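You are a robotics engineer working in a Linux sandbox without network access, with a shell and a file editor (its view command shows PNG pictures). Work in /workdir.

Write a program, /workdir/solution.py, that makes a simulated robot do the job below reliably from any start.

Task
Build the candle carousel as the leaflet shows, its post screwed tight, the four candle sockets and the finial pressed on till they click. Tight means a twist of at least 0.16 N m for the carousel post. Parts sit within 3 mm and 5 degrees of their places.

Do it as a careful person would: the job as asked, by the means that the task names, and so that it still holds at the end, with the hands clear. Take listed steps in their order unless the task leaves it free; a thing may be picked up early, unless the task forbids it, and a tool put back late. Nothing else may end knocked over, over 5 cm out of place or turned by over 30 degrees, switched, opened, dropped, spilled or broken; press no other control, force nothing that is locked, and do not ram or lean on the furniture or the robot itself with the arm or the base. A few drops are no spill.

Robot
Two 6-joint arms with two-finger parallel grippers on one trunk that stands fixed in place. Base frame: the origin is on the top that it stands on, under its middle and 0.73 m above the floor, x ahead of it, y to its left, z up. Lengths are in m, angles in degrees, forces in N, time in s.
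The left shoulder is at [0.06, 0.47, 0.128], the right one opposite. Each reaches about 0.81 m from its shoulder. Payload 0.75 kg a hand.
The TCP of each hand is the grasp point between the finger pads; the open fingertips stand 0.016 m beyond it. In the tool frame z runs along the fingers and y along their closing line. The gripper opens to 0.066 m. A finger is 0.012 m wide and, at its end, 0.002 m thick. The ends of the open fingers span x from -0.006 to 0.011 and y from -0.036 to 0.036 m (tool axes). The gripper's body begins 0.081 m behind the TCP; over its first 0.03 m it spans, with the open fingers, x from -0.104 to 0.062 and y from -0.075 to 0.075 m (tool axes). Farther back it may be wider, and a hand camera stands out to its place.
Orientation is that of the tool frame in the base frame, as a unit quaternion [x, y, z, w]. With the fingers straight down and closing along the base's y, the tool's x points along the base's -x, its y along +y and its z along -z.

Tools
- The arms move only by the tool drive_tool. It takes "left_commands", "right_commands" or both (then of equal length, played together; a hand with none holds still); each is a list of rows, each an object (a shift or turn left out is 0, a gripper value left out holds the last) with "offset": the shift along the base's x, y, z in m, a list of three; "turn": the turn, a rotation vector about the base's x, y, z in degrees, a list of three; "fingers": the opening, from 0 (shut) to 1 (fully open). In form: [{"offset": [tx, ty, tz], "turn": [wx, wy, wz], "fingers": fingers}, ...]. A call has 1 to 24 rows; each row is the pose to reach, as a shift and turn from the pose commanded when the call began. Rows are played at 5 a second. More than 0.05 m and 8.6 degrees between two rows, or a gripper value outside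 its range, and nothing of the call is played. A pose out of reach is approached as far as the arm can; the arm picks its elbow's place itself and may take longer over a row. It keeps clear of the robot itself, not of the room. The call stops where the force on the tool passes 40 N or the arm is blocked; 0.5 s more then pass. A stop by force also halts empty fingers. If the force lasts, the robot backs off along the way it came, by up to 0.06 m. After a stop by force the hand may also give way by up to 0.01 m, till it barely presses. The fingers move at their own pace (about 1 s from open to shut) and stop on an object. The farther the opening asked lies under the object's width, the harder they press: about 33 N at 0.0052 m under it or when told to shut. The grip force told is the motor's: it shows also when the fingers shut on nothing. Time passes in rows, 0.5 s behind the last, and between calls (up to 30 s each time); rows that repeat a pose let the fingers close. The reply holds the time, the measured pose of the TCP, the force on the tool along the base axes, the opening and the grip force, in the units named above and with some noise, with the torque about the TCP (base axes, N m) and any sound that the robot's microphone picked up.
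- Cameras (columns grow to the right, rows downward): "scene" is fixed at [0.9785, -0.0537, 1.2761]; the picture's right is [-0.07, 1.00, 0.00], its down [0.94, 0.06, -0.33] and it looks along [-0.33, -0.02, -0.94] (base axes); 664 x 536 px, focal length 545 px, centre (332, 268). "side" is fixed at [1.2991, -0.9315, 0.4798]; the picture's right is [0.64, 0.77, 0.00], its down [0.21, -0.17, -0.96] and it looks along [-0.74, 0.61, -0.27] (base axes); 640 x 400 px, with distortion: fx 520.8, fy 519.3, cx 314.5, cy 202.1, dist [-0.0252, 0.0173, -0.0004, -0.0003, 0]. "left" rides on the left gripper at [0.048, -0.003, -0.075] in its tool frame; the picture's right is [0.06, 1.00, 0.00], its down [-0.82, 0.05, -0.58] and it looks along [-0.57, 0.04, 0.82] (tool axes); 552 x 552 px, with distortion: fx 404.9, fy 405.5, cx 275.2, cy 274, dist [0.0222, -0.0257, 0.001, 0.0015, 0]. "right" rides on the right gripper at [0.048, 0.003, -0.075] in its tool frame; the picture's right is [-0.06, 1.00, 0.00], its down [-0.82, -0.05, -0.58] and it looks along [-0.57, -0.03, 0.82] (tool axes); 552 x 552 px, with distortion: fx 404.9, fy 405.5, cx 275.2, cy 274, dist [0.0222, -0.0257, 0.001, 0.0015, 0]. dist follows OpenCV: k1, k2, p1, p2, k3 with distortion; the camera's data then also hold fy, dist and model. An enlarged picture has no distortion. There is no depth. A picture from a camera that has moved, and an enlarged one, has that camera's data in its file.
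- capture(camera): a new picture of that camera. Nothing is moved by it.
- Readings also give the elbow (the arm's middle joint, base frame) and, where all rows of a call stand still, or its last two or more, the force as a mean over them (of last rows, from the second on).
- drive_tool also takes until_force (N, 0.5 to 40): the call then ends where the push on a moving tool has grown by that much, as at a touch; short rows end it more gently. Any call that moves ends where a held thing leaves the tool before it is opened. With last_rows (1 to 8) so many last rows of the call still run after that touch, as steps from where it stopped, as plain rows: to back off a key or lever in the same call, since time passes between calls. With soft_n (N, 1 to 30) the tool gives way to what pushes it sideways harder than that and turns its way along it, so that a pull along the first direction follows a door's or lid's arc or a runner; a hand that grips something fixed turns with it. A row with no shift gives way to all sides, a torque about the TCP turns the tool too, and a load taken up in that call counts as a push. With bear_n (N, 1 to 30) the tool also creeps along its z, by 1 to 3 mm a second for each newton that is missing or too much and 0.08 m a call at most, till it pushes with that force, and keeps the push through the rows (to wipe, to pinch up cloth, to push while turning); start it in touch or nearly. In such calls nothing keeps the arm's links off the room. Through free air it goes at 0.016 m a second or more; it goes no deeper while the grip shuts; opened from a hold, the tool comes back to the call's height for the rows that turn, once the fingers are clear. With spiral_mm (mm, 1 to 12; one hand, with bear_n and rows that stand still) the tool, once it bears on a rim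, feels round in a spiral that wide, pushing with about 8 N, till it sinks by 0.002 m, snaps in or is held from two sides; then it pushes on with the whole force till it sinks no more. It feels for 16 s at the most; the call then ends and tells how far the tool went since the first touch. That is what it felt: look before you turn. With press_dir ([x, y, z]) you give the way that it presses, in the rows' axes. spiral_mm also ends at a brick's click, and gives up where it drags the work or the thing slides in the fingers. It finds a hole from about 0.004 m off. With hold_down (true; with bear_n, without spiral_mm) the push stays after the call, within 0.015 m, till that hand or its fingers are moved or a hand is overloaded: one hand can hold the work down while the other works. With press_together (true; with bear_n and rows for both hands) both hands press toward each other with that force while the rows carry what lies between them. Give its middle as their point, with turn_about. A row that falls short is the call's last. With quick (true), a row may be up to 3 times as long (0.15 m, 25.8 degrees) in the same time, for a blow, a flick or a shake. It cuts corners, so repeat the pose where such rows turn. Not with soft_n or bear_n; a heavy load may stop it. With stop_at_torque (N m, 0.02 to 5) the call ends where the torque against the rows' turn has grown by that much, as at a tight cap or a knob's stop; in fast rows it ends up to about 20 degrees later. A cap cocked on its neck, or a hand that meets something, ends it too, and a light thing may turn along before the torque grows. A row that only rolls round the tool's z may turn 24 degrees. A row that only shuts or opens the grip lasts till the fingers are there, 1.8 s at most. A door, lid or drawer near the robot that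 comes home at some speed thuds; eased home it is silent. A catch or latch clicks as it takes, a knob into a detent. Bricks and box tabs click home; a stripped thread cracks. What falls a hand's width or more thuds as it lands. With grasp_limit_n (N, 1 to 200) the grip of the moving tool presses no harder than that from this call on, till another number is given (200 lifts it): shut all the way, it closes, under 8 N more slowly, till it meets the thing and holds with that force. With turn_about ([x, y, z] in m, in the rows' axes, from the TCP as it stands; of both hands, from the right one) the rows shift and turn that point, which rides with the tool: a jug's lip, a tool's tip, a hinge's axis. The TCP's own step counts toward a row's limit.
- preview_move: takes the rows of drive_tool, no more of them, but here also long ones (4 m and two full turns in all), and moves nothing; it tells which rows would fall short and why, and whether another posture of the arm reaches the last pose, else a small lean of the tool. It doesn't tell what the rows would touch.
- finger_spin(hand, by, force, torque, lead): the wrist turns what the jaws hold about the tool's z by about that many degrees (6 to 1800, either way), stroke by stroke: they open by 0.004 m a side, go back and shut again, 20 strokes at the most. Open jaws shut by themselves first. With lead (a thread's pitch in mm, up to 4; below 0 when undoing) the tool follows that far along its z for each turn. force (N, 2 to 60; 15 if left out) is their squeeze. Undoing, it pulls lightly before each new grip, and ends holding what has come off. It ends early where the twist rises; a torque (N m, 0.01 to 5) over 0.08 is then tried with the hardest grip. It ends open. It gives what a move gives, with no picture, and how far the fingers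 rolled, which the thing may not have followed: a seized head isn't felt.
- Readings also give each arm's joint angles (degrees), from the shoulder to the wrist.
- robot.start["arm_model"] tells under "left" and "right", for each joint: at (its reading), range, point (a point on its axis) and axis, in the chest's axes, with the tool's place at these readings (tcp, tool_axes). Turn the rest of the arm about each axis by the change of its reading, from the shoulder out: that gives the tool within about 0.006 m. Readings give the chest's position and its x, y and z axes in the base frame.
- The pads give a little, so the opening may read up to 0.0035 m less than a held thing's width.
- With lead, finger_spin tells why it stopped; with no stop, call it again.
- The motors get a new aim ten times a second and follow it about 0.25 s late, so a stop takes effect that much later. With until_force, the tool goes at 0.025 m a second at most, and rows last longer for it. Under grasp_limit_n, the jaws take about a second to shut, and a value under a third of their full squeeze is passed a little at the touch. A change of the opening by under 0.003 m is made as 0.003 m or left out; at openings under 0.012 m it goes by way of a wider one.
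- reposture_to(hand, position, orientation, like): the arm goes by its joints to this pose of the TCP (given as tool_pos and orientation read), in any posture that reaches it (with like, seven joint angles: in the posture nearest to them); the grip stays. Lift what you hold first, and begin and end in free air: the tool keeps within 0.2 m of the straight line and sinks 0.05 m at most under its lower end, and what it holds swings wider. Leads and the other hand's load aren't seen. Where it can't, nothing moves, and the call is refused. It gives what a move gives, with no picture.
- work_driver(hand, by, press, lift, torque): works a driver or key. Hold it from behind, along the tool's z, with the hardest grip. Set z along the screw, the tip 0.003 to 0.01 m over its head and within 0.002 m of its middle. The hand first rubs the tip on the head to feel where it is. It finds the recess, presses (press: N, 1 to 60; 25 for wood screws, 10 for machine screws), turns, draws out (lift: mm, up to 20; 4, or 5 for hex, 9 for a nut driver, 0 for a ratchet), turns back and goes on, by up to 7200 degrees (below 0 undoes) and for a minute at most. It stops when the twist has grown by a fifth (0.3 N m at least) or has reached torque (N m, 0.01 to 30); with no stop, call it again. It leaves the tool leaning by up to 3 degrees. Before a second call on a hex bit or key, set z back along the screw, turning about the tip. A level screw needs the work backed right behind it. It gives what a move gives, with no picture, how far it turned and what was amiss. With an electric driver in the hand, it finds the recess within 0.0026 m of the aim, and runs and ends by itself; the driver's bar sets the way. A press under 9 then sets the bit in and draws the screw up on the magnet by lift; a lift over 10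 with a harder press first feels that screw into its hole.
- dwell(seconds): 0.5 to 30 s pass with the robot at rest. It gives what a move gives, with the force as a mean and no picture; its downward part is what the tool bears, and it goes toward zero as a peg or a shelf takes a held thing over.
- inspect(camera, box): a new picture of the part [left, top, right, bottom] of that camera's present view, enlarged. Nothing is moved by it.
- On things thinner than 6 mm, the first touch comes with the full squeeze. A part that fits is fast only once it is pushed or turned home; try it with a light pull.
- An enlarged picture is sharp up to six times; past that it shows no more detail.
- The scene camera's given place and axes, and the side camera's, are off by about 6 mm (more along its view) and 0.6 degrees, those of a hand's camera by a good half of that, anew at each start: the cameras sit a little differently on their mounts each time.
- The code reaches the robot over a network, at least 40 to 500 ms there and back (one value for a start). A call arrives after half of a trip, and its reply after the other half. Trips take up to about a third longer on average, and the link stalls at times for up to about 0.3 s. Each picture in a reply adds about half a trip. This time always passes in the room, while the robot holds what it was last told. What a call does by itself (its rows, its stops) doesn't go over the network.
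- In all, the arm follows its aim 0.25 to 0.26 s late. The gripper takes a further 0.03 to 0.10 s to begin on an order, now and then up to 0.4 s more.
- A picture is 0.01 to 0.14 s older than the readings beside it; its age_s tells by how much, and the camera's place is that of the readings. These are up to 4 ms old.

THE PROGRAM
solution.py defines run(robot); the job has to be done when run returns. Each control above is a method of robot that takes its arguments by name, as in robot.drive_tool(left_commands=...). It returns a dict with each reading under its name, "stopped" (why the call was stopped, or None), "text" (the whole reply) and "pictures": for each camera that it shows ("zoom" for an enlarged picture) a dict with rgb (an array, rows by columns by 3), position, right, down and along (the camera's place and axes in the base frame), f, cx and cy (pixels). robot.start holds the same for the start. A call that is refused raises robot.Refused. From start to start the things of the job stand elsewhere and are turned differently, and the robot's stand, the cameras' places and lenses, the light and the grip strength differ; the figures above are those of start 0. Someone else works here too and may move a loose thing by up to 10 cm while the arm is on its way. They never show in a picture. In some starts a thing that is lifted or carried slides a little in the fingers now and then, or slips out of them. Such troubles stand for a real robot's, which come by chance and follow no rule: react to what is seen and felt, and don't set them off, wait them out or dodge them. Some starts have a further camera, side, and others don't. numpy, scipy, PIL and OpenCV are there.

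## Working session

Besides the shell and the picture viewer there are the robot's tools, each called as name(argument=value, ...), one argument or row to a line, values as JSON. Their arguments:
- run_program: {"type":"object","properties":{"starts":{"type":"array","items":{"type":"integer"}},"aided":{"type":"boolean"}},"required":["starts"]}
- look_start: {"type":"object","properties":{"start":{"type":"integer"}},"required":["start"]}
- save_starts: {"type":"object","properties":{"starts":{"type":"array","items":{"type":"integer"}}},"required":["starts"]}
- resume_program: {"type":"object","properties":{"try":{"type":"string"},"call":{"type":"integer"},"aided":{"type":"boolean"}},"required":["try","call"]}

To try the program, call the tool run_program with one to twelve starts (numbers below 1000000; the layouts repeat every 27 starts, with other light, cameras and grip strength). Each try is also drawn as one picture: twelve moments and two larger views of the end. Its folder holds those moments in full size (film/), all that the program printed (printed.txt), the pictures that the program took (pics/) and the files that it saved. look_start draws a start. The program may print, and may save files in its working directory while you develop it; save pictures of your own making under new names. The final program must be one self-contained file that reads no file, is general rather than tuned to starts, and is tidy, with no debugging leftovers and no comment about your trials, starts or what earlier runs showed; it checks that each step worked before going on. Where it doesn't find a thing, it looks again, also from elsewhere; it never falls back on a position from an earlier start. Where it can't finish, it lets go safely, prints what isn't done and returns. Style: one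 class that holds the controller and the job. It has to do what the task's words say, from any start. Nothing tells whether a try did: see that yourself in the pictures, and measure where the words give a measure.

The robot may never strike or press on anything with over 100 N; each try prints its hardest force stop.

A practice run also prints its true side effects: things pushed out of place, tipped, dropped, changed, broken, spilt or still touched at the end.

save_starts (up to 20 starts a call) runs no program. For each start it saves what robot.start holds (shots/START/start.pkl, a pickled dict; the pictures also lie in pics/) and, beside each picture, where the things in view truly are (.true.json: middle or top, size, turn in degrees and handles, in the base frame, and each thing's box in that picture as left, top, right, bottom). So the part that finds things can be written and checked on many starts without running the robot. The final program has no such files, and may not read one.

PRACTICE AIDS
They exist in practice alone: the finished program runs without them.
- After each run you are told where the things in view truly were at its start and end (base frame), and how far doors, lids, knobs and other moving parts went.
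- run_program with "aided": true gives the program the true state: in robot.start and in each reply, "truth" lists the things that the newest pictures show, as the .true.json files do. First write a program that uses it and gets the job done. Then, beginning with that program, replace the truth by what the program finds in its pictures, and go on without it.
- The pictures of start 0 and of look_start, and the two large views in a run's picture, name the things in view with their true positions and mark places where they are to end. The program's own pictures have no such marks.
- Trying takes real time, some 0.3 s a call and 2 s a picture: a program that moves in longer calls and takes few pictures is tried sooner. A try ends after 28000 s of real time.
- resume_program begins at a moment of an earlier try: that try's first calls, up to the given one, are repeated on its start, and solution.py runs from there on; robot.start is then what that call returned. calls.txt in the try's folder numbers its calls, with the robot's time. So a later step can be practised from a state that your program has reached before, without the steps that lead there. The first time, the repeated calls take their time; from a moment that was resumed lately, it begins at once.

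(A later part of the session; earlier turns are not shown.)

```bash
cd /workdir/dev; cat p1.py p2.py p3.py
```

```text
"""Builds the candle carousel with two soft arms.

The arms and cameras are first calibrated on the carousel's base.  Parts are found by colour,
measured by fitting their outlines to pictures, and steered onto their seats in small steps.
Lengths are in metres and angles in radians, but the shapes are drawn in millimetres.
"""
import itertools
from collections import Counter
from types import SimpleNamespace

import cv2
import numpy as np
from scipy.optimize import least_squares
from scipy.spatial import ConvexHull, cKDTree
from scipy.spatial.transform import Rotation

MM = 1e-3
DEG = np.pi / 180
UP = np.array([0.0, 0.0, 1.0])
norm = np.linalg.norm


class Record(SimpleNamespace):
    """Named values; two records are equal only if they are the same one."""
    __eq__, __hash__ = object.__eq__, object.__hash__


class Body(Record):
    """A shape in a pose.  A body that has a host moves with it."""

    def __init__(self, shape, offset, host=None, **facts):
        super().__init__(shape=shape, offset=offset, host=host, doubt=RESTING, match=0.0, **facts)

    @property
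    def pose(self):
        return self.host.pose @ self.offset if self.host else self.offset

    @pose.setter
    def pose(self, pose):
        self.offset = inverse(self.host.pose) @ pose if self.host else pose


class Setback(Exception):
    """A step did not work; the job looks again and makes another attempt."""


# ---------------------------------------------------------------------------- poses

def spin(vector):
    return cv2.Rodrigues(np.asarray(vector, float))[0]


def spin_of(matrix):
    return Rotation.from_matrix(matrix[:3, :3]).as_rotvec()


def about_y(angle):
    c, s = np.cos(angle), np.sin(angle)
    return np.array([[c, 0, s], [0, 1, 0], [-s, 0, c]])


def about_z(angle):
    c, s = np.cos(angle), np.sin(angle)
    return np.array([[c, -s, 0], [s, c, 0], [0, 0, 1]])


def frame(rotation=np.eye(3), position=(0, 0, 0)):
    pose = np.eye(4)
    pose[:3, :3], pose[:3, 3] = rotation, position
    return pose


def inverse(pose):
    return frame(pose[:3, :3].T, -pose[:3, :3].T @ pose[:3, 3])


def apply(pose, points):
    return np.asarray(points) @ pose[:3, :3].T + pose[:3, 3]


def shifted(pose, offset):
    return frame(pose[:3, :3], pose[:3, 3] + offset)


def nudged(pose, change):
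    """The pose shifted by change[:3] and turned about its own origin by change[3:]."""
    return frame(spin(change[3:]) @ pose[:3, :3], pose[:3, 3] + change[:3])


def difference(pose, origin):
    """The change that nudges origin to pose."""
    return np.r_[pose[:3, 3] - origin[:3, 3], spin_of(pose[:3, :3] @ origin[:3, :3].T)]


def unit(vector):
    return vector / norm(vector, axis=-1, keepdims=True)


def angle_between(a, b):
    return np.arctan2(norm(np.cross(a, b)), np.dot(a, b))


def swing(a, b):
    """The shortest rotation that takes direction a to direction b."""
    axis = np.cross(a, b)
    return spin(axis / max(norm(axis), 1e-12) * angle_between(a, b))


def bearing(vector):
    return np.arctan2(vector[1], vector[0])


def polar(radius, angle, height=0.0):
    return np.array([radius * np.cos(angle), radius * np.sin(angle), height])


# ---------------------------------------------------------------------------- arms

SHOULDERS = {"left": np.array([0.06, 0.47, 0.128]), "right": np.array([0.06, -0.47, 0.128])}
JOINT_SIGNS = {"left": np.array([-1, 1, 1, -1, 1, -1]), "right": np.ones(6)}
UPPER_ARM = np.array([0.06, 0.0, 0.3])
FOREARM, HAND = 0.3, 0.1997
# The limits keep the elbow bent and the wrist off its singularity.
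LOWEST = np.array([-120, -70, 31, -160, 13, -167]) * DEG
HIGHEST = np.array([120, 66, 160, 160, 119, 167]) * DEG


def chain(side, joints):
    """Frames of the upper arm, the forearm, the wrist and the tool."""
    upper = frame(about_z(joints[0]) @ about_y(joints[1]), SHOULDERS[side])
    fore = upper @ frame(about_y(joints[2]), UPPER_ARM)
    wrist = fore @ frame(about_z(joints[3]) @ about_y(joints[4]), UP * FOREARM)
    return upper, fore, wrist, wrist @ frame(about_z(joints[5]), UP * HAND)


def forward(side, joints):
    return chain(side, joints)[-1]


def jacobian(side, joints):
    upper, fore, wrist, tool = chain(side, joints)
    axes = np.array([UP, upper[:3, 1], fore[:3, 1], fore[:3, 2], wrist[:3, 1], wrist[:3, 2]])
    pivots = np.array([link[:3, 3] for link in (upper, upper, fore, wrist, wrist, wrist)])
    return np.c_[np.cross(axes, tool[:3, 3] - pivots), axes].T


def joint_change(side, joints, tool, spread):
    """The small change of joint angles, of about a spread at most, that brings the tool to a pose."""
    scale = np.repeat([1 / (0.05 * MM), 1 / (0.04 * DEG)], 3)
    slopes = np.vstack([jacobian(side, joints) * scale[:, None], np.eye(6) / spread])
    misfit = np.r_[difference(tool, forward(side, joints)) * scale, np.zeros(6)]
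    return np.linalg.lstsq(slopes, misfit, rcond=None)[0]


def backward(side, tool, grace=0.0):
    """Joint angles for a tool pose, or None where it is out of reach."""
    x, y, z = tool[:3, 3] - HAND * tool[:3, 2] - SHOULDERS[side]
    upper, crook = np.hypot(UPPER_ARM[0], UPPER_ARM[2]), np.arctan2(UPPER_ARM[0], UPPER_ARM[2])
    cosine = (x * x + y * y + z * z - upper ** 2 - FOREARM ** 2) / (2 * upper * FOREARM)
    if abs(cosine) >= 1:
        return None
    bend = np.arccos(cosine)
    waist = np.arctan2(y, x)
    pitch = np.arctan2(np.hypot(x, y), z) - np.arctan2(FOREARM * np.sin(bend), upper + FOREARM * cosine)
    rest = (about_z(waist) @ about_y(pitch + bend)).T @ tool[:3, :3]
    joints = np.array([waist, pitch - crook, bend + crook, np.arctan2(rest[1, 2], rest[0, 2]),
                       np.arccos(min(rest[2, 2], 1)), np.arctan2(rest[2, 1], -rest[2, 0])])
    return joints if (joints > LOWEST - grace).all() and (joints < HIGHEST + grace).all() else None


def pointing(azimuth, lean, roll=0.0):
    """Tool axes with the fingers leaning out of straight down; without roll the camera is below."""
    return about_z(azimuth) @ about_y(np.pi - lean) @ about_z(roll)


# ---------------------------------------------------------------------------- shapes

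def ring(radius, height, count=24):
    angles = np.linspace(0, 2 * np.pi, count, endpoint=False)
    return polar(radius, angles, np.full(count, height)).T


def lathe(*profile, at=(0, 0, 0)):
    """A solid of revolution from (radius, height) corners, listed outward and upward."""
    corners = np.array(profile, float) * MM
    sides = np.diff(corners, axis=0)
    lengths = norm(sides, axis=1)
    turns = (np.diff(np.arctan2(sides[:, 1], sides[:, 0])) + np.pi) % (2 * np.pi) - np.pi
    at = np.array(at, float) * MM
    middle = (corners[:, 1].min() + corners[:, 1].max()) / 2
    return Record(round=True, at=at, corners=corners, sides=sides, lengths=lengths, turns=turns,
                  normals=np.c_[sides[:, 1], -sides[:, 0]] / lengths[:, None],
                  pieces=[np.vstack([ring(*a), ring(*b)]) + at for a, b in zip(corners, corners[1:])],
                  centre=at + UP * middle, radius=norm(corners - [0, middle], axis=1).max())


def block(points):
    """The convex solid around some points."""
    hull = ConvexHull(np.array(points, float) * MM)
    edges = [(hull.points[np.delete(corners, k)], hull.equations[[face, other], :3])
             for face, corners in enumerate(hull.simplices) for k, other in enumerate(hull.neighbors[face])
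             if other > face and hull.equations[face, :3] @ hull.equations[other, :3] < 0.9999]
    vertices = hull.points[hull.vertices]
    centre = (vertices.min(0) + vertices.max(0)) / 2
    return Record(round=False, vertices=vertices, pieces=[vertices], faces=hull.points[hull.simplices],
                  planes=np.unique(hull.equations.round(7), axis=0),
                  ends=np.array([edge[0] for edge in edges]), normals=np.array([edge[1] for edge in edges]),
                  centre=centre, radius=norm(vertices - centre, axis=1).max())


def box(xs, ys, zs):
    return list(itertools.product(xs, ys, zs))


def drum(radius, *heights):
    return [point for height in heights for point in ring(radius * 1.02, height, 12)]


def surface(solid, step):
    """Points about a step apart all over a solid."""
    points = []
    if solid.round:
        for corner, side, length in zip(solid.corners, solid.sides, solid.lengths):
            for radius, z in np.linspace(corner, corner + side, int(length / step) + 1, endpoint=False):
                points.append(ring(radius, z, int(2 * np.pi * radius / step) + 4) + solid.at)
        points.append([solid.at + UP * solid.corners[-1, 1]])
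    else:
        for face in solid.faces:
            count = int(norm(face - np.roll(face, 1, 0), axis=1).max() / step) + 1
            shares = np.array([(i, j, count - i - j) for i in range(count + 1) for j in range(count + 1 - i)])
            points.append(shares @ face / count)
    points = np.vstack(points)
    return points[np.unique(np.round(points / (0.6 * step)), axis=0, return_index=True)[1]]


def lathe_edges(solid, eye, step):
    eye = eye - solid.at
    distance = np.hypot(eye[0], eye[1]) + 1e-9
    level = (solid.normals * solid.corners[:-1]).sum(1) - solid.normals[:, 1] * eye[2]
    rows = []
    for j, (corner, side, normal) in enumerate(zip(solid.corners, solid.sides, solid.normals)):
        if abs(level[j]) < abs(normal[0]) * distance:
            count = max(1, round(solid.lengths[j] / step))
            places = corner + side * (np.arange(count)[:, None] + 0.5) / count
            for angle in np.arccos(level[j] / normal[0] / distance) * np.array([-1, 1]):
                rows.append(np.c_[places, np.tile([angle, -normal[1], 0, normal[0], *normal, 1], (count, 1))])
        if j and corner[0] > 0:
            angles = np.linspace(0, 2 * np.pi, max(12, int(2 * np.pi * corner[0] / step)), endpoint=False)
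            before, after = (solid.normals[k, 0] * distance * np.cos(angles) > level[k] for k in (j - 1, j))
            rim = (before != after) & (solid.turns[j - 1] > 0)
            seen = rim | (before & after & (abs(solid.turns[j - 1]) > 28 * DEG))
            row = np.tile([*corner, 0, 0, 1, 0, *unit(solid.normals[j - 1] + normal), 0], (len(angles), 1))
            row[:, 2], row[:, 8] = angles, rim
            rows.append(row[seen])
    radius, z, angle, outward, around, upward, normal_r, normal_z, rim = np.vstack(rows).T
    c, s = np.cos(angle + bearing(eye)), np.sin(angle + bearing(eye))
    return (np.c_[radius * c, radius * s, z] + solid.at,
            np.c_[outward * c - around * s, outward * s + around * c, upward],
            np.c_[normal_r * c, normal_r * s, normal_z], rim > 0)


def block_edges(solid, eye, step):
    facing = np.einsum("efk,ek->ef", solid.normals, eye - solid.ends[:, 0]) > 0
    sharp = (solid.normals[:, 0] * solid.normals[:, 1]).sum(1) < np.cos(28 * DEG)
    rim = facing[:, 0] != facing[:, 1]
    sides = solid.ends[:, 1] - solid.ends[:, 0]
    counts = np.maximum(1, np.round(norm(sides, axis=1) / step)).astype(int) * (rim | (facing[:, 0] & sharp))
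    edge = np.repeat(np.arange(len(counts)), counts)
    share = np.concatenate([(np.arange(count) + 0.5) / max(count, 1) for count in counts])
    return (solid.ends[edge, 0] + sides[edge] * share[:, None], unit(sides[edge]),
            unit(solid.normals[edge].sum(1)), rim[edge])


def edges(solid, eye, step):
    """Points on a solid's edges as an eye sees them, with tangents, normals and silhouette flags."""
    return (lathe_edges if solid.round else block_edges)(solid, eye, step)


def hides(solid, points, eye):
    """Which of the points a solid hides from an eye."""
    if not solid.round:
        start = points @ solid.planes[:, :3].T + solid.planes[:, 3]
        end = solid.planes[:, :3] @ eye + solid.planes[:, 3]
        cut = start / (start - end + 1e-15)
        enter, leave = np.where(start > 0, cut, 0).max(1), np.where(end > 0, cut, 1).min(1)
        return (enter < leave) & ~((start > 0) & (end > 0)).any(1)
    origin, way = points - solid.at, unit(eye - points)
    normal_r, normal_z = solid.normals.T
    level = (solid.normals * solid.corners[:-1]).sum(1) - normal_z * origin[:, 2:]
    slope = -normal_z * way[:, 2:]
    a = normal_r ** 2 * (way[:, :2] ** 2).sum(1, keepdims=True) - slope ** 2
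    b = normal_r ** 2 * (origin[:, :2] * way[:, :2]).sum(1, keepdims=True) - level * slope
    c = normal_r ** 2 * (origin[:, :2] ** 2).sum(1, keepdims=True) - level ** 2
    root = np.sqrt(np.maximum(b * b - a * c, 0))
    a[np.abs(a) < 1e-12] = 1e-12
    hidden = np.zeros(len(points), bool)
    for t in ((-b - root) / a, (-b + root) / a):
        r = np.hypot(origin[:, :1] + t * way[:, :1], origin[:, 1:2] + t * way[:, 1:2]) - solid.corners[:-1, 0]
        z = origin[:, 2:] + t * way[:, 2:] - solid.corners[:-1, 1]
        share = (r * solid.sides[:, 0] + z * solid.sides[:, 1]) / solid.lengths ** 2
        on_side = (share >= 0) & (share <= 1) & (np.abs(r * normal_r + z * normal_z) < 1e-6)
        hidden |= (on_side & (t > 1e-4) & (t < norm(eye - points, axis=1)[:, None])).any(1)
    return hidden


def visible(points, eye, bodies):
    """Which of the points none of the bodies hides from an eye."""
    seen = np.ones(len(points), bool)
    for body in bodies:
        back = inverse(body.pose)
        local, origin = apply(back, points), apply(back, eye)
        ways = unit(local - origin)
        for solid in body.shape.solids:
            offset = solid.centre - origin
            near = np.flatnonzero(seen & (offset @ offset - (ways @ offset) ** 2 < solid.radius ** 2))
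            if len(near):
                seen[near] = ~hides(solid, local[near], origin)
    return seen


def make_shape(name, solids, blocks=(), deck=False, **facts):
    """Solids are what a camera sees; the cloud and the convex blocks serve to avoid collisions."""
    return Record(name=name, solids=solids, cloud=np.vstack([surface(solid, 4 * MM) for solid in solids]),
                  blocks=[block(points) for points in blocks], height=max(np.vstack(s.pieces)[:, 2].max() for s in solids),
                  area=np.pi * solids[0].corners[:, 0].max() ** 2, margin=0.0, deck=deck, **facts)


def pegs(radius, height, circle, angles, level):
    return [lathe((radius + 0.3, 0), (radius, 0), (radius, height - 1), (radius - 1, height), (0, height),
                  at=polar(circle, angle * DEG, level)) for angle in angles]


def blade(angle):
    outline = [(10, 3.1), (72.5, 13.0), (76.5, 12.3), (79.2, 9.8), (80, 6.5)]
    points = [(x, side * y, z) for x, y in outline for side in (-1, 1) for z in (-1, 1)]
    return block(apply(frame(about_z(angle * DEG) @ spin([28 * DEG, 0, 0]), UP * 8.0), points))


# period: the turn after which a part looks the same; tilts: the ways it can rest, upright first and lying second;
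# grip: height and width of the place to hold; deck: things may rest on its first solid.
BASE = make_shape("base", [lathe((0, 0), (95, 0), (98, 3.7), (98, 11.2), (95, 16), (0, 16)),
< truncated lines 343-351 >
..., 0, 14), drum(4, 0, 152)],
                  colour="brass", period=0, tilts=(0, 93.5), grip=(45 * MM, 8 * MM))
TURNTABLE = make_shape("turntable", [lathe((0, 0), (12, 0), (12, 2), (53, 2), (54, 3), (54, 6), (53, 7), (0, 7)),
                                     lathe((9.3, 7), (9, 7), (9, 99.6), (6.5, 99.6), (6.5, 110), (5.8, 111),
                                           (4.45, 111), (4.45, 90), (0, 90)),
                                     *pegs(3, 9, 42, (30, 150, 270), 7)],
                       [drum(54, 2, 7) + drum(45, 16), drum(9, 0, 111)],
                       colour="white", period=120 * DEG, tilts=(0, 114), grip=(78 * MM, 18 * MM), deck=True)
FIGURE = make_shape("figure", [lathe((0, 0), (9, 0), (9, 11.7), (8.05, 24.1), (5.15, 28.1), (0, 28.1)),
                               lathe((0, 28.1), (7.55, 28.1), (7.55, 29.3), (0, 29.3)),
                               lathe(*[(6.5 * np.sin(a), 35.6 - 6.5 * np.cos(a)) for a in np.linspace(0, np.pi, 11)])],
                    [drum(9, 0, 20) + drum(6, 42)],
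                    colour="blue", period=0, tilts=(0, 94), grip=(14 * MM, 18 * MM))
CANDLE = make_shape("candle", [lathe((0, 0), (6.3, 0), (6.9, 0.8), (6.9, 53.2), (1.9, 58.2), (0, 58.2)),
                               lathe((0.65, 58.2), (0.65, 65.2), (0, 65.2))],
                    [drum(7, 0, 53) + drum(1, 65)],
                    colour="red", period=0, tilts=(0, 90), grip=(40 * MM, 14 * MM))
WHEEL = make_shape("wheel", [lathe((0, 12), (7, 12), (7, 0), (13, 0), (13, 2.5), (10.5, 6), (10.5, 10), (13, 13.5),
                                   (13, 26), (4.5, 26), (4.5, 13), (0, 13)), *map(blade, range(0, 360, 45))],
                   [drum(80, 1, 15), drum(13, 0, 26)],
                   colour="wood", period=45 * DEG, tilts=(0,), grip=(22 * MM, 26 * MM))
FINIAL = make_shape("finial", [lathe((0, 0), (7.45, 0), (7.45, 12.5), (5.1, 14.4), (8.45, 18), (8.45, 22), (4, 26.9),
                                     (1, 31.9), (0, 32))],
                    [drum(7.5, 0) + drum(8.5, 20) + drum(1, 32)],
                    colour="brass", period=0, tilts=(0, 87), grip=(17 * MM, 16.9 * MM))


# The leaflet's order, and for each part the seats that it offers: guest, place, depth of the fit.
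ORDER = [SOCKET, POST, TURNTABLE, FIGURE, CANDLE, WHEEL, FINIAL]
SEATS = {BASE: [(SOCKET, polar(78, angle * DEG, 16), 7) for angle in (45, 135, 225, 315)] + [(POST, UP * 16, 10)],
         SOCKET: [(CANDLE, UP * 11.5, 14.5)],
         POST: [(TURNTABLE, UP * 14, 138), (WHEEL, UP * 113.6, 38.4), (FINIAL, UP * 142.1, 10)],
         TURNTABLE: [(FIGURE, polar(42, angle * DEG, 7), 9) for angle in (30, 150, 270)]}


PAD, TIP, END = np.array([[3.0, 0.0, 10.0], [8.0, 0.0, 15.0], [5.0, 0.0, 15.0]]) * MM
# Parts that click: the height and width of a shoulder to press on, and the point of the fingers that does it.
PRESSING = {SOCKET: (11.8 * MM, 21 * MM, TIP), FINIAL: (25.5 * MM, 10 * MM, END)}
THREAD, PITCH = 4 * MM, 1 * MM
TIGHT = 0.16


def make_seats(host):
    """All the seats on a body and on its guests.  Once filled, a seat stands for the part in it."""
    seats = []
    for shape, place, depth in SEATS.get(host.shape, []):
        home = frame(position=place * MM)
        seat = Body(shape, home, host, home=home, depth=depth * MM, filled=False, fast=False, done=False)
        seats += [seat, *make_seats(seat)]
    return seats


def misplacement(seat, pose):
    """How far a pose is from a seat's home: sideways, in height and in tilt."""
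    error = inverse(seat.host.pose @ seat.home) @ pose
    return norm(error[:2, 3]), error[2, 3], angle_between(error[:3, 2], UP)


def limb(margin, *corners):
    """A piece of the robot, with the room that it needs; its cloud keeps the other arm at a distance."""
    blocks = [block(points) for points in corners]
    shells = [surface(solid, 12 * MM) - solid.centre for solid in blocks]
    cloud = np.vstack([solid.centre + shell + 12 * MM * unit(shell) for solid, shell in zip(blocks, shells)])
    return Record(solids=blocks, blocks=blocks, cloud=cloud, margin=margin * MM, deck=False)


WIDEST = 66 * MM
PALM = limb(3, box((-22, 20), (-78, 78), (-97, -75)), box((20, 62), (-17, 17), (-95, -72)),
            [(x, y, z) for x, z in ((-40, -97), (-105, -97), (-117, -115), (-100, -135), (-40, -135)) for y in (-27, 27)],
            box((-42, 22), (-32, 32), (-200, -97)))
FINGERS = [limb(0.5, *[[(x, side * y, z) for z, xs, ys in sections for x in xs for y in ys] for sections in (
    ((15, (-2, 8), (0, 3)), (0, (-7, 12), (0.5, 10)), (-52, (-29, 29), (3, 27))),
    ((-52, (-23, 23), (2, 33)), (-75, (-23, 23), (2, 33))))]) for side in (-1, 1)]
LINKS = [limb(10, box((-18, 18), (-18, 18), (60, 300)),
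              box((-18, 18), (-18, 18), [195]) + box((-20, 60), (-46, 46), [240]) + box((-20, 85), (-46, 46), (275, 325))),
         limb(10, box((-22, 22), (-46, 46), (-20, 30)) + box((-22, 22), (-25, 25), [200]), box((-30, 30), (-36, 36), (200, 325)))]


def limbs(side, joints, opening):
    """The two fingers, the palm and the links of an arm as bodies."""
    upper, fore, _, tool = chain(side, joints)
    poses = [tool @ frame(position=(0, way * opening / 2, 0)) for way in (-1, 1)] + [tool, upper, fore]
    return [Body(shape, pose) for shape, pose in zip([*FINGERS, PALM, *LINKS], poses)]


# ---------------------------------------------------------------------------- pictures

def camera_pose(picture):
    u, _, v = np.linalg.svd(np.array([picture["right"], picture["down"], picture["along"]]).T)
    return frame(u @ v, picture["position"])


def make_view(picture, pose):
    """A picture without distortion, with its lens and the pose of its camera."""
    lens = np.array([[picture["f"], 0, picture["cx"] - 0.5],
                     [0, picture.get("fy", picture["f"]), picture["cy"] - 0.5], [0, 0, 1]])
    rgb = np.ascontiguousarray(picture["rgb"])
    if "dist" in picture:
        rgb = cv2.undistort(rgb, lens, np.array(picture["dist"], float))
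    return Record(image=cv2.GaussianBlur(rgb.astype(np.float32), (0, 0), 0.8), lens=lens, pose=pose,
                  hands=[], doubt=FIXED, edge_maps=None)


def project(view, points):
    local = apply(inverse(view.pose), points)
    return local[..., :2] / local[..., 2:] * np.diag(view.lens)[:2] + view.lens[:2, 2]


def back_project(view, pixels, height):
    """The points at a height that show at some pixels."""
    flat = (np.asarray(pixels, float) - view.lens[:2, 2]) / np.diag(view.lens)[:2]
    rays = flat @ view.pose[:3, :2].T + view.pose[:3, 2]
    return view.pose[:3, 3] + rays * (height - view.pose[2, 3]) / rays[..., 2:]


def in_picture(view, points, border=4):
    pixels = project(view, points)
    inside = ((pixels > border) & (pixels < np.array(view.image.shape[1::-1]) - 1 - border)).all(-1)
    return inside & (apply(inverse(view.pose), points)[..., 2] > 0.02)


def pixels_per_metre(view, point):
    return view.lens[0, 0] / norm(point - view.pose[:3, 3])


def family(body, others):
    """A body and those of the others that sit on it; parts whose free turning would show are left out."""
    guests = [other for other in others if other.host is body and not other.shape.period]
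    return [body] + [member for guest in guests for member in family(guest, others)]


def contour(view, members, others=()):
    """The edge points of some bodies that a view should show, with their normals in the picture."""
    eye, found = view.pose[:3, 3], []
    scale = pixels_per_metre(view, members[0].pose[:3, 3])
    for member in members:
        pose = member.pose
        for solid in member.shape.solids:
            points, tangents, normals, rim = edges(solid, apply(inverse(pose), eye), 4 / scale)
            found.append((apply(pose, points), tangents @ pose[:3, :3].T, normals @ pose[:3, :3].T, rim))
    points, tangents, normals, rim = (np.concatenate(column) for column in zip(*found))
    keep = np.flatnonzero(in_picture(view, points))
    keep = keep[visible(points[keep] + normals[keep] * 0.12 * MM, eye, {*members, *others, *view.hands})]
    points, pixels = points[keep], project(view, points[keep])
    along = project(view, points + tangents[keep] * 0.1 * MM) - pixels
    length = norm(along, axis=1) + 1e-12
    weights = np.clip(length / (0.1 * MM * scale), 0, 1) * np.where(rim[keep], 1, 0.6)
    across = along[:, ::-1] * [-1, 1] / length[:, None]
    outward = np.sign(((project(view, points + normals[keep] * 0.1 * MM) - pixels) * across).sum(1)) * rim[keep]
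    return Record(points=points, pixels=pixels, across=across, outward=outward, weights=weights, scale=scale)


def seek_edges(view, outline, reach):
    """For each contour point, how many pixels across it the nearest clear edge lies, and how clear it is."""
    stride = max(1.0, reach / 12)
    steps = np.arange(-int(reach / stride) - 3, int(reach / stride) + 4) * stride
    image = view.image if stride < 1.5 else cv2.GaussianBlur(view.image, (0, 0), stride * 0.6)
    lines = outline.pixels[:, None] + outline.across[:, None] * steps[:, None]
    profiles = 0
    for aside in np.array([-1.5, 0, 1.5]) * stride:
        places = (lines + (outline.across[:, ::-1] * [-aside, aside])[:, None]).astype(np.float32)
        profiles = profiles + cv2.remap(image, places, None, cv2.INTER_LINEAR, borderMode=cv2.BORDER_REPLICATE) / 3
    slopes = norm(profiles[:, 2:] - profiles[:, :-2], axis=2)
    middle = slopes[:, 1:-1]
    peaks = (middle >= slopes[:, :-2]) & (middle > slopes[:, 2:])
    strength = peaks * np.clip((middle - 4) / 16, 0, 1) * np.sqrt(middle / slopes.max(1, keepdims=True).clip(1))
    best = (strength * np.exp(-0.5 * (steps[2:-2] / (0.6 * reach)) ** 2)).argmax(1)
    row = np.arange(len(best))
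    before, at, after = (slopes[row, best + k] for k in range(3))
    fine = 0.5 * (before - after) / np.minimum(before - 2 * at + after, -1e-6)
    return steps[best + 2] + stride * np.clip(fine, -1, 1), strength[row, best]


def best_shift(view, outline, reach):
    """The shift of up to reach pixels that lays a contour on edges of its own directions, and its score."""
    directions = 8
    if view.edge_maps is None:
        image = cv2.GaussianBlur(view.image, (0, 0), 1.0)
        dx, dy = cv2.Sobel(image, -1, 1, 0) / 4, cv2.Sobel(image, -1, 0, 1) / 4
        xx, xy, yy = (dx * dx).sum(2), (dx * dy).sum(2), (dy * dy).sum(2)
        strength, angle = np.clip((np.sqrt(xx + yy) - 2.5) / 14, 0, 1), 0.5 * np.arctan2(2 * xy, xx - yy)
        view.edge_maps = [cv2.GaussianBlur(strength * np.cos(angle - k * np.pi / directions) ** 8, (0, 0), 1.5)
                          for k in range(directions)]
    reach = int(reach) + 1
    size = 2 * reach + 1
    maps = [np.pad(edge_map, reach) for edge_map in view.edge_maps]
    bins = np.round(bearing(outline.across.T) / np.pi * directions).astype(int) % directions
    scores = np.zeros((size, size), np.float32)
    for (x, y), k, weight in zip(np.round(outline.pixels).astype(int), bins, outline.weights.astype(np.float32)):
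        scores += weight * maps[k][y:y + size, x:x + size]
    _, score, _, place = cv2.minMaxLoc(scores)
    return np.array(place, float) - reach, score / outline.weights.sum()


def doubt(level, height, tilt, turn):
    """How far a pose may be off: millimetres sideways and in height, degrees in tilt and turn."""
    return np.array([level * MM, level * MM, height * MM, tilt * DEG, tilt * DEG, turn * DEG])


FIXED, STEADY = doubt(1e-3, 1e-3, 1e-4, 1e-4), doubt(1, 0.2, 0.1, 1)
RESTING, HELD = doubt(4, 0.3, 0.3, 15), doubt(1.5, 1.5, 3, 3)
SWELL = 0.4  # pixels


def fit(views, bodies, others=(), search=0.0, reaches=(2.0, 1.2, 0.7, 0.4, 0.25, 0.25)):
    """Moves bodies and cameras, as far as their doubts allow, till the contours lie on the pictures' edges.

    With search, each contour is first shifted as a whole by up to that many metres.  Each body is
    told its match, the share of its contours that found an edge, and the covariance of its pose.
    In each view a silhouette may swell or shrink a little, as it does with the light.
    Hosts come before their guests in the list.
    """
    things = [*bodies, *views]
    starts, swells = [thing.pose for thing in things], np.zeros(len(bodies) * len(views))
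    stiffness = np.concatenate([*(thing.doubt for thing in things), swells + SWELL]) ** -2.0
    for reach in ([None] if search else []) + list(reaches):
        rows = []
        pairs = itertools.product(enumerate(bodies), enumerate(views, len(bodies)))
        for k, ((i, body), (j, view)) in enumerate(pairs, 6 * len(things)):
            outline = contour(view, family(body, others), [*bodies, *others])
            if outline.weights.sum() < 8:
                continue
            pixels = max(2.0, (reach or 1.0) * MM * outline.scale)
            if reach:
                offsets, clear = seek_edges(view, outline, pixels)
            else:
                shift, score = best_shift(view, outline, search * outline.scale)
                offsets, clear = outline.across @ shift, score ** 2
            local = apply(inverse(view.pose), outline.points)
            pull = outline.across * np.diag(view.lens)[:2] / local[:, 2:]
            pull = np.c_[pull, -(pull * local[:, :2]).sum(1) / local[:, 2]] @ view.pose[:3, :3].T
            slopes = np.zeros((len(pull), len(stiffness)))
            slopes[:, 6 * i:6 * i + 6] = np.c_[pull, np.cross(outline.points - body.pose[:3, 3], pull)]
            slopes[:, 6 * j:6 * j + 6] = -np.c_[pull, np.cross(outline.points - view.pose[:3, 3], pull)]
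            slopes[:, k] = outline.outward
            spread = np.full(len(pull), max(0.5, pixels / 4))
            rows.append((slopes, offsets, outline.weights, clear + 0 * spread, spread, np.full(len(pull), i)))
        for body in bodies:
            body.match, body.covariance = 0.0, np.diag(body.doubt ** 2)
        if not rows:
            return
        slopes, offsets, weights, clear, spread, owners = (np.concatenate(column) for column in zip(*rows))
        strain = np.concatenate([*(difference(thing.pose, start) for thing, start in zip(things, starts)), swells])
        change = np.zeros(len(stiffness))
        for step in range(6):
            misfit = (offsets - slopes @ change) / spread if reach or step else 0
            trust = weights * clear / (1 + misfit ** 2) / (2 * spread) ** 2
            covariance = np.linalg.inv(slopes.T @ (slopes * trust[:, None]) + np.diag(stiffness))
            change = covariance @ (slopes.T @ (trust * offsets) - stiffness * strain)
        poses = [nudged(thing.pose, part) for thing, part in zip(things, change[:6 * len(things)].reshape(-1, 6))]
        for thing, pose in zip(things, poses):
            thing.pose = pose
    found = (clear > 0.05) & (np.abs(offsets - slopes @ change) < 2 * spread)
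    for i, body in enumerate(bodies):
        body.match = weights[(owners == i) & found].sum() / (weights[owners == i].sum() + 1)
        body.covariance = covariance[6 * i:6 * i + 6, 6 * i:6 * i + 6]
```

```bash
cd /workdir/dev; cat p4.py p6.py
```

```text
# ---------------------------------------------------------------------------- finding things

CELL = 2 * MM
MAP_CORNER, MAP_SIZE = np.array([0.0, -0.8]), (500, 800)
BOARD = 10 * MM
COLOURS = ("wood", "white", "red", "blue", "brass")


def standing(body):
    return body.pose[2, 2] > np.cos(20 * DEG)


def resting_pose(shape, place, turn, tilt):
    """The pose of a part that rests with its middle over a place on a flat top; turn and tilt are in degrees."""
    rotation = about_z(turn * DEG) @ about_y(tilt * DEG)
    return frame(rotation, place - np.r_[rotation[:2, 2] * shape.height / 2, (shape.cloud @ rotation[2]).min()])


def middle_of(body):
    return apply(body.pose, UP * body.shape.height / 2)


def cells(points):
    index = ((np.asarray(points)[..., :2] - MAP_CORNER) / CELL).astype(int)
    return index[..., 0].clip(0, MAP_SIZE[0] - 1), index[..., 1].clip(0, MAP_SIZE[1] - 1)


def cell_places(rows, columns, height):
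    return np.stack([MAP_CORNER[0] + (rows + 0.5) * CELL, MAP_CORNER[1] + (columns + 0.5) * CELL,
                     np.full(np.shape(rows), height)], -1)


def colours(view):
    """Masks of the colours that matter, after balancing the picture on the green of the table."""
    red, green, blue = cv2.split(view.image)
    table = (green > 1.06 * red) & (green > 1.06 * blue) & (green > 1.15 * np.minimum(red, blue))
    gain = np.array([110, 140, 108]) / np.median(view.image[table], 0) if table.mean() > 0.02 else 1
    hue, depth, light = cv2.split(cv2.cvtColor((view.image * gain / 255).astype(np.float32), cv2.COLOR_RGB2HSV))
    brass = (hue + 25 * depth > 55) & (hue < 58) & (depth > 0.5) & (light > 0.27)
    pale = (light > 0.62) & ~table & ~brass
    return {"table": table, "brass": brass,
            "board": (hue > 20) & (hue < 36) & (depth > 0.33) & (light > 0.15) & (light < 0.6) & ~brass,
            "wood": pale & (hue > 28) & (hue < 95) & (depth > 0.14) & (depth < 0.56),
            "white": pale & (depth < 0.14),
            "red": ((hue < 20) | (hue > 340)) & (depth > 0.62) & (light > 0.3),
            "blue": (hue > 190) & (hue < 245) & (depth > 0.33) & (light > 0.15)}


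def patches(mask, least):
    """The connected patches of a mask with at least so many pixels, as (x, y) lists, largest first."""
    _, labels, stats, _ = cv2.connectedComponentsWithStats(mask.astype(np.uint8))
    areas = stats[1:, cv2.CC_STAT_AREA]
    return [np.argwhere(labels == k + 1)[:, ::-1].astype(np.int32) for k in np.argsort(-areas) if areas[k] >= least]


def stencil(view, pose, solids):
    """The silhouette of some solids as a small mask, and the pixel of its top left corner."""
    pieces = [project(view, apply(pose, piece)).clip(-2000, 3000) for solid in solids for piece in solid.pieces]
    corner = np.floor(np.vstack(pieces).min(0)).astype(int) - 4
    mask = np.zeros(np.ceil(np.vstack(pieces).max(0) - corner).astype(int)[::-1] + 5, np.uint8)
    for piece in pieces:
        cv2.fillConvexPoly(mask, cv2.convexHull(np.round((piece - corner) * 16).astype(np.int32)), 1, shift=4)
    return mask, corner


def cover(view, bodies, colour):
    """The pixels that show some bodies, but for decks on which a thing of a colour would stand out."""
    covered = np.zeros(view.image.shape[:2], np.uint8)
    for body in bodies:
        solids = body.shape.solids[body.shape.deck and body.shape.colour != colour:]
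        if solids and in_picture(view, apply(body.pose, body.shape.cloud[::7]), 0).any():
            mask, corner = stencil(view, body.pose, solids)
            covered |= cv2.warpAffine(mask, np.c_[np.eye(2), corner], covered.shape[::-1], flags=cv2.INTER_NEAREST)
    return cv2.dilate(covered, np.ones((5, 5))) > 0


def absent(view, bodies, others):
    """Those of the bodies that should be in sight but whose colour does not show."""
    masks, gone = colours(view), []
    for body in bodies:
        screens = [Body(Record(solids=other.shape.blocks or other.shape.solids), other.pose)
                   for other in (*others, *view.hands) if other is not body]
        points = apply(body.pose, body.shape.cloud)
        seen = in_picture(view, points) & visible(points, view.pose[:3, 3], screens)
        x, y = project(view, points[seen]).round().astype(int).T
        if seen.mean() > 0.3 and masks[body.shape.colour][y, x].mean() < 0.05:
            gone.append(body)
    return gone


def match_colour(view, evidence, body, reach):
    """Slides a body by up to reach pixels to where its silhouette gains the most evidence; tells it its gain and share."""
    mask, corner = stencil(view, body.pose, body.shape.solids[:None if body.shape is WHEEL else 1])
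    rim = cv2.dilate(mask, np.ones((5, 5))) - mask
    if body.shape in (FIGURE, TURNTABLE):
        trimmings, offset = stencil(view, body.pose, body.shape.solids[1:])
        mask &= ~cv2.warpAffine(trimmings, np.c_[np.eye(2), offset - corner], mask.shape[::-1], flags=cv2.INTER_NEAREST)
    window = cv2.warpAffine(evidence, np.c_[np.eye(2), reach - corner], tuple(np.add(mask.shape[::-1], 2 * reach)),
                            flags=cv2.INTER_NEAREST)
    _, body.gain, _, place = cv2.minMaxLoc(cv2.matchTemplate(window, (mask - 0.5 * rim).astype(np.float32), cv2.TM_CCORR))
    body.share, middle = body.gain / (mask.sum() + 0.5 * rim.sum()), middle_of(body)
    body.pose = shifted(body.pose, back_project(view, project(view, middle) + place - reach, middle[2]) - middle)


def find_turn(view, body, others, span, step=1.5 * DEG):
    """Turns a body about its axis, within a span, to where it and its guests best fit the picture."""
    start, scores = body.pose, {}
    for turn in sorted(np.arange(-span / 2, span / 2, step), key=abs):
        body.pose = start @ frame(about_z(turn))
        outline = contour(view, family(body, others), others)
        scores[turn] = (best_shift(view, outline, 0)[1] - 0.2) * outline.weights.sum() if len(outline.points) else 0
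    body.pose = start @ frame(about_z(max(scores, key=scores.get)))


def settle_on(view, body, ground):
    """Slides a body along its line of sight till it rests on the ground or on a deck."""
    middle = middle_of(body)
    rise = ground.tops[cells(middle)] - apply(body.pose, body.shape.cloud)[:, 2].min()
    body.pose = shifted(body.pose, back_project(view, project(view, middle), middle[2] + rise) - middle)


def explain(view, patch, evidence, shapes, ground, known):
    """The body that best explains a patch of colour, or None."""
    pixel = patch.mean(0)
    place = back_project(view, pixel, BOARD)
    area = len(patch) / pixels_per_metre(view, place) ** 2
    guesses = []
    for shape in (shape for shape in shapes if area > 0.2 * shape.area):
        for tilt in shape.tilts:
            for turn in range(0, 360, 6 if shape is POST else 15) if tilt % 180 else range(0, 45 if shape is WHEEL else 1, 4):
                body = Body(shape, resting_pose(shape, place, turn, tilt), tilt=tilt, quarter=turn // 90)
                middle = middle_of(body)
                body.pose = shifted(body.pose, back_project(view, pixel, middle[2]) - middle)
                match_colour(view, evidence, body, int(np.ptp(patch, axis=0).max() / 2) + 2)
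                guesses.append(body)
    guesses = sorted((body for body in guesses if body.share > 0.2), key=lambda body: body.gain)
    guesses = {(body.shape, body.tilt, body.quarter): body for body in guesses if body.gain > 0.7 * guesses[-1].gain}.values()
    for body in guesses:
        settle_on(view, body, ground)
        fit([view], [body], known, 0.005, reaches=(2.5, 1.5, 1))
        if body.shape.deck and standing(body):
            find_turn(view, body, known, body.shape.period)
        fit([view], [body], known, reaches=(1.2, 0.7, 0.5))
        match_colour(view, evidence, body, 0)
    return max((body for body in guesses if body.match > max(0.4, 0.95 - body.share)), default=None,
               key=lambda body: body.gain * body.match * (1 if body.tilt in body.shape.tilts[:2] else 0.85))


def strays(view, mask, least, ground):
    """The patches of a mask over the table that are larger than some square metres."""
    closed = cv2.morphologyEx(mask.astype(np.uint8), cv2.MORPH_CLOSE, np.ones((3, 3)))
    found = patches(closed, least * pixels_per_metre(view, ground.middle) ** 2)
    places = [back_project(view, patch.mean(0), BOARD) for patch in found]
    return [patch for patch, place in zip(found, places) if ground.on_table[cells(place)] and in_picture(view, place, 0)]


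def spot(views, shapes, ground, known):
    """The bodies of some shapes that some views show in full, apart from the known ones."""
    found = []
    for colour, (view, masks) in itertools.product(COLOURS, [(view, colours(view)) for view in views]):
        wanted = [shape for shape in shapes if shape.colour == colour]
        if not wanted:
            continue
        evidence = np.where(masks[colour], 1, np.where(masks["table"] | masks["board"], -1, -0.3)).astype(np.float32)
        evidence[cover(view, [*known, *found, *view.hands], colour)] = 0
        queue = strays(view, evidence > 0, 0.1 * min(shape.area for shape in wanted), ground)
        while queue:
            patch = queue.pop(0)
            patch = patch[evidence[patch[:, 1], patch[:, 0]] > 0]
            if len(patch) and patch.min() > 1 and (patch.max(0) < np.array(evidence.shape[::-1]) - 2).all():
                if body := explain(view, patch, evidence, wanted, ground, [*known, *found]):
                    found.append(body)
                    evidence[cover(view, [body], colour)] = 0
                    queue.append(patch)
    return found


def find_held(close, far, part, tool, others):
    """A held part as a hand's view and the scene's show it, after trying slides and ever wider swings about the pads."""
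    eye, guesses = far.pose, []
    for slid, swung in [(0, 0), (-7, 0), (7, 0)] + [(0, way * angle) for angle in (12, 25, 40, 60) for way in (-1, 1)]:
        turn = tool @ frame(about_y(swung * DEG), PAD) @ frame(position=-PAD) @ inverse(tool)
        guess = Body(part.shape, turn @ part.pose @ frame(position=UP * slid * MM), swung=swung)
        guess.doubt, far.doubt, far.pose = doubt(3, 3, 6, 6), doubt(0.8, 0.8, 1e-4, 1e-4), eye
        fit([close, far], [guess], others, 0.008)
        guesses.append(guess)
        if guess.match > 0.7:
            break
    return max(guesses, key=lambda guess: guess.match - 0.04 * abs(guess.swung) ** 0.25)


def map_ground(view, decks):
    """The table and the boards on it as a height map, from a view of the whole; its tops also hold some decks."""
    masks = colours(view)
    rows, columns = np.indices(MAP_SIZE)

    def from_above(colour, height, grain):
        pixels = project(view, cell_places(rows, columns, height)).astype(np.float32)
        seen = cv2.remap(masks[colour].astype(np.float32), pixels, None, cv2.INTER_LINEAR) > 0.5
        return cv2.morphologyEx(seen.astype(np.uint8), cv2.MORPH_OPEN, np.ones((grain, grain)))

    green = patches(from_above("table", 0.0, 5), 0.02 / CELL ** 2)
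    if not green:
        raise Setback("the table is not in sight")
    table, boards = np.zeros(MAP_SIZE, np.uint8), np.zeros(MAP_SIZE, np.uint8)
    cv2.fillConvexPoly(table, cv2.convexHull(np.vstack(green)), 1)
    table = np.pad(table[1:-1, 1:-1], 1)
    for patch in patches(from_above("board", BOARD, 3) & cv2.erode(table, np.ones((5, 5))), 0.015 / CELL ** 2):
        cv2.fillConvexPoly(boards, np.round(cv2.boxPoints(cv2.minAreaRect(patch))).astype(np.int32), 1)
    rim = np.nonzero(boards - cv2.erode(boards, np.ones((3, 3))))
    tops = boards * BOARD
    for deck in decks:
        radius, level = deck.shape.solids[0].corners.max(0)
        cv2.circle(tops, np.array(cells(deck.pose[:3, 3]))[::-1], int(radius / CELL), deck.pose[2, 3] + level, -1)
    return Record(height=boards * BOARD, tops=tops, rim=cell_places(*rim, BOARD - 3 * MM)[::2],
                  middle=cell_places(*np.argwhere(table).mean(0), 0.0),
                  on_table=table > 0,
                  flat=(cv2.erode(table - boards * table, np.ones((25, 25))) | cv2.erode(boards, np.ones((25, 25)))) > 0)


def obstacle(points, pose, step, **facts):
    solid = block(np.array(points) / MM)
    return Body(Record(solids=[solid], blocks=[solid], cloud=surface(solid, step), **facts), pose)


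def find_leaflet(view, ground):
    """The leaflet on its stand as an obstacle, found by its lower edge; none if it is not there."""
    for patch in patches(colours(view)["white"], 500):
        corners = back_project(view, cv2.approxPolyDP(cv2.convexHull(patch), 3, True)[:, 0], 0.0)
        start, end = max(zip(corners, np.roll(corners, -1, 0)),
                         key=lambda edge: abs(edge[1][1] - edge[0][1]) * (edge[0][0] + edge[1][0]))
        width = norm(end - start)
        if width > 0.2 and ground.on_table[cells((start + end) / 2)]:
            side = [(0.002, 0.0), (0.005, 0.014), (-0.131, 0.235), (-0.155, 0.255), (-0.16, 0.252), (-0.003, 0.0)]
            points = [(x, y, z) for x, z in side for y in (-width / 2, width / 2)]
            turn = bearing((end - start) * np.sign(end[1] - start[1])) - np.pi / 2
            return [obstacle(points, frame(about_z(turn), (start + end) / 2), 8 * MM, deck=False)]
    return []


def find_rack(candles):
    """The rack as an obstacle, known by the row of candles that stands in it."""
    feet = [candle.pose[:3, 3] for candle in candles if standing(candle)]
    feet = [foot for foot in feet if any(0.03 < norm(foot - other) < 0.055 for other in feet)]
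    if not feet:
        return []
    start, end = max(itertools.combinations(feet, 2), key=lambda pair: norm(pair[1] - pair[0]))
    points = box((-0.02, norm(end - start) + 0.02), (-0.015, 0.015), (0.0, 0.016))
    return [obstacle(points, frame(about_z(bearing(end - start)), start), 4 * MM, deck=True, colour="wood")]



def find_spots(room):
    """Free places to set a part down: some between the arms and some near each of them."""
    ground = room.ground
    places = cell_places(*(8 * np.array(np.nonzero(ground.flat[::8, ::8]))), 0.0)
    places[:, 2] = ground.height[cells(places)]
    above = room.points[room.points[:, 2] > ground.height[cells(room.points)] + 3 * MM]
    free = cKDTree(above[:, :2]).query(places[:, :2])[0]
    reach = np.array([norm(places[:, :2] - shoulder[:2], axis=1) for shoulder in SHOULDERS.values()])
    spots = []
    for count, remoteness in ((4, reach.max(0)), (2, abs(reach[0] - 0.42)), (2, abs(reach[1] - 0.42))):
        cost = np.where((free > 0.03) & (places[:, 0] > 0.3), remoteness - 3 * np.minimum(free, 0.06), np.inf)
        for _ in range(count):
            if np.isfinite(cost.min()):
                spots.append(places[cost.argmin()])
                cost[norm(places - spots[-1], axis=1) < 0.06] = np.inf
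    return spots


def find_stops(shape, room, lying):
    """Poses in which a part can be set down, standing or lying."""
    poses = [resting_pose(shape, place, turn, shape.tilts[lying])
             for place in find_spots(room) for turn in (range(0, 360, 60) if lying else [0])]
    return [Body(shape, pose, depth=0.0) for pose in poses if slack(room, [Body(shape, shifted(pose, UP * 0.01))]) > 4 * MM]


def plan_carry(part, seats, room, lying):
    """The cost, first hold and goal of the cheapest way to get a part seated by way of one or two stops."""
    rest = make_room([body for body in room.bodies if body is not part], room.ground)
    stops = find_stops(part.shape, rest, False) + (find_stops(part.shape, rest, True) if lying else [])
    for stop in stops:
        stop.holds = all_holds(stop, LIFT, rest, {choice for body in (part, *seats) for choice in body.holds})
        stop.ahead = min(best_carry(stop, seat)[0] for seat in seats) + REGRASP
    plans = []
    for stop in stops:
        cost, hold, _ = best_carry(part, stop)
        ahead = min(stop.ahead, *(best_carry(stop, other)[0] + REGRASP + other.ahead for other in stops))
        plans.append((cost + ahead, hold, stop))
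    return min(plans, key=lambda plan: plan[0], default=(np.inf, None, None))


# ---------------------------------------------------------------------------- calibration

def lookouts(side, target, slack_at, count):
    """Safe postures for pictures of a target, as unlike each other as can be, in a short order."""
    sight, random, choices = unit(np.array([-0.42, 0.0, 0.91])), np.random.default_rng(0), []
    for azimuth, lean, roll, distance in random.uniform((-80, -15, -100, 0.24), (80, 75, 100, 0.42), (3000, 4)):
        axes = pointing(bearing(target - SHOULDERS[side]) + azimuth * DEG, lean * DEG, roll * DEG)
        tool = frame(axes, target - axes @ (sight * distance + (0.048, 0, -0.075)))
        joints = backward(side, tool)
        if len(choices) < 150 and joints is not None and awkwardness(joints) < 2 and tool[2, 3] > 0.15 and slack_at(joints) > 0.055:
            slopes = np.c_[jacobian(side, joints) * 3 * DEG, np.vstack([axes, 0 * axes]) * 4 * MM]
            slopes[:3] += np.cross(slopes[3:].T, target - tool[:3, 3]).T
            choices.append((joints, np.c_[slopes / doubt(0.7, 0.7, 0.3, 0.3)[:, None], 15 * np.eye(6)[:, [0, 1, 5]]]))
    known, chosen = np.eye(12), []
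    for _ in range(min(count, len(choices))):
        k = np.argmax([np.linalg.slogdet(known + slopes.T @ slopes)[1] for _, slopes in choices])
        joints, slopes = choices.pop(k)
        known += slopes.T @ slopes
        chosen.append(joints)
    chosen.sort(key=lambda joints: forward(side, joints)[2, 3])
    ordered = [chosen.pop()] if chosen else []
    while chosen:
        ordered.append(chosen.pop(np.argmin(norm(np.array(chosen) - ordered[-1], axis=1))))
    return ordered


def sight_base(view, pose, others, search):
    """Where a view sees the base, in the camera's axes, and the weights of that; both None if it does not."""
    body = Body(BASE, pose)
    body.doubt = doubt(30, 30, 6, 6)
    if search:
        fit([view], [body], others, search, reaches=(14, 9, 6, 4, 2.5, 1.5))
        find_turn(view, body, others, 30 * DEG, 1 * DEG)
    fit([view], [body], others, reaches=(2.5, 1.5, 1, 0.6, 0.4))
    if body.match < 0.5:
        return None, None
    covariance = body.covariance + np.diag(doubt(0.4, 0.4, 0.15, 0.15) ** 2)
    return inverse(view.pose) @ body.pose, np.linalg.cholesky(np.linalg.inv(covariance)).T


def solve_calibration(samples, base, eye):
    """Joint offsets, camera mounts, the scene camera and the base that best explain sightings of the base."""
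    spread = np.r_[np.tile(np.r_[np.full(6, 3 * DEG), doubt(4, 4, 0.4, 0.4)], 2), doubt(6, 10, 0.6, 0.6), doubt(50, 0.01, 0.01, 20)]

    def unpack(unknowns):
        *arms, scene, place = (unknowns * spread).reshape(6, 6)
        return dict(zip(SHOULDERS, (arms[:2], arms[2:]))), nudged(eye, scene), nudged(base, place)

    def misfit(unknowns):
        arms, scene, place = unpack(unknowns)
        rows = [unknowns]
        for sample in samples:
            camera = scene
            if sample.side:
                offsets, mount = arms[sample.side]
                camera = forward(sample.side, sample.reading + offsets) @ nudged(sample.mount, mount)
            errors = sample.weights @ difference(camera @ sample.seen, place)
            rows.append(errors / (1 + errors @ errors / 40) ** 0.25)
        return np.concatenate(rows)

    return unpack(least_squares(misfit, np.zeros(36), method="lm", ftol=1e-5).x)
```

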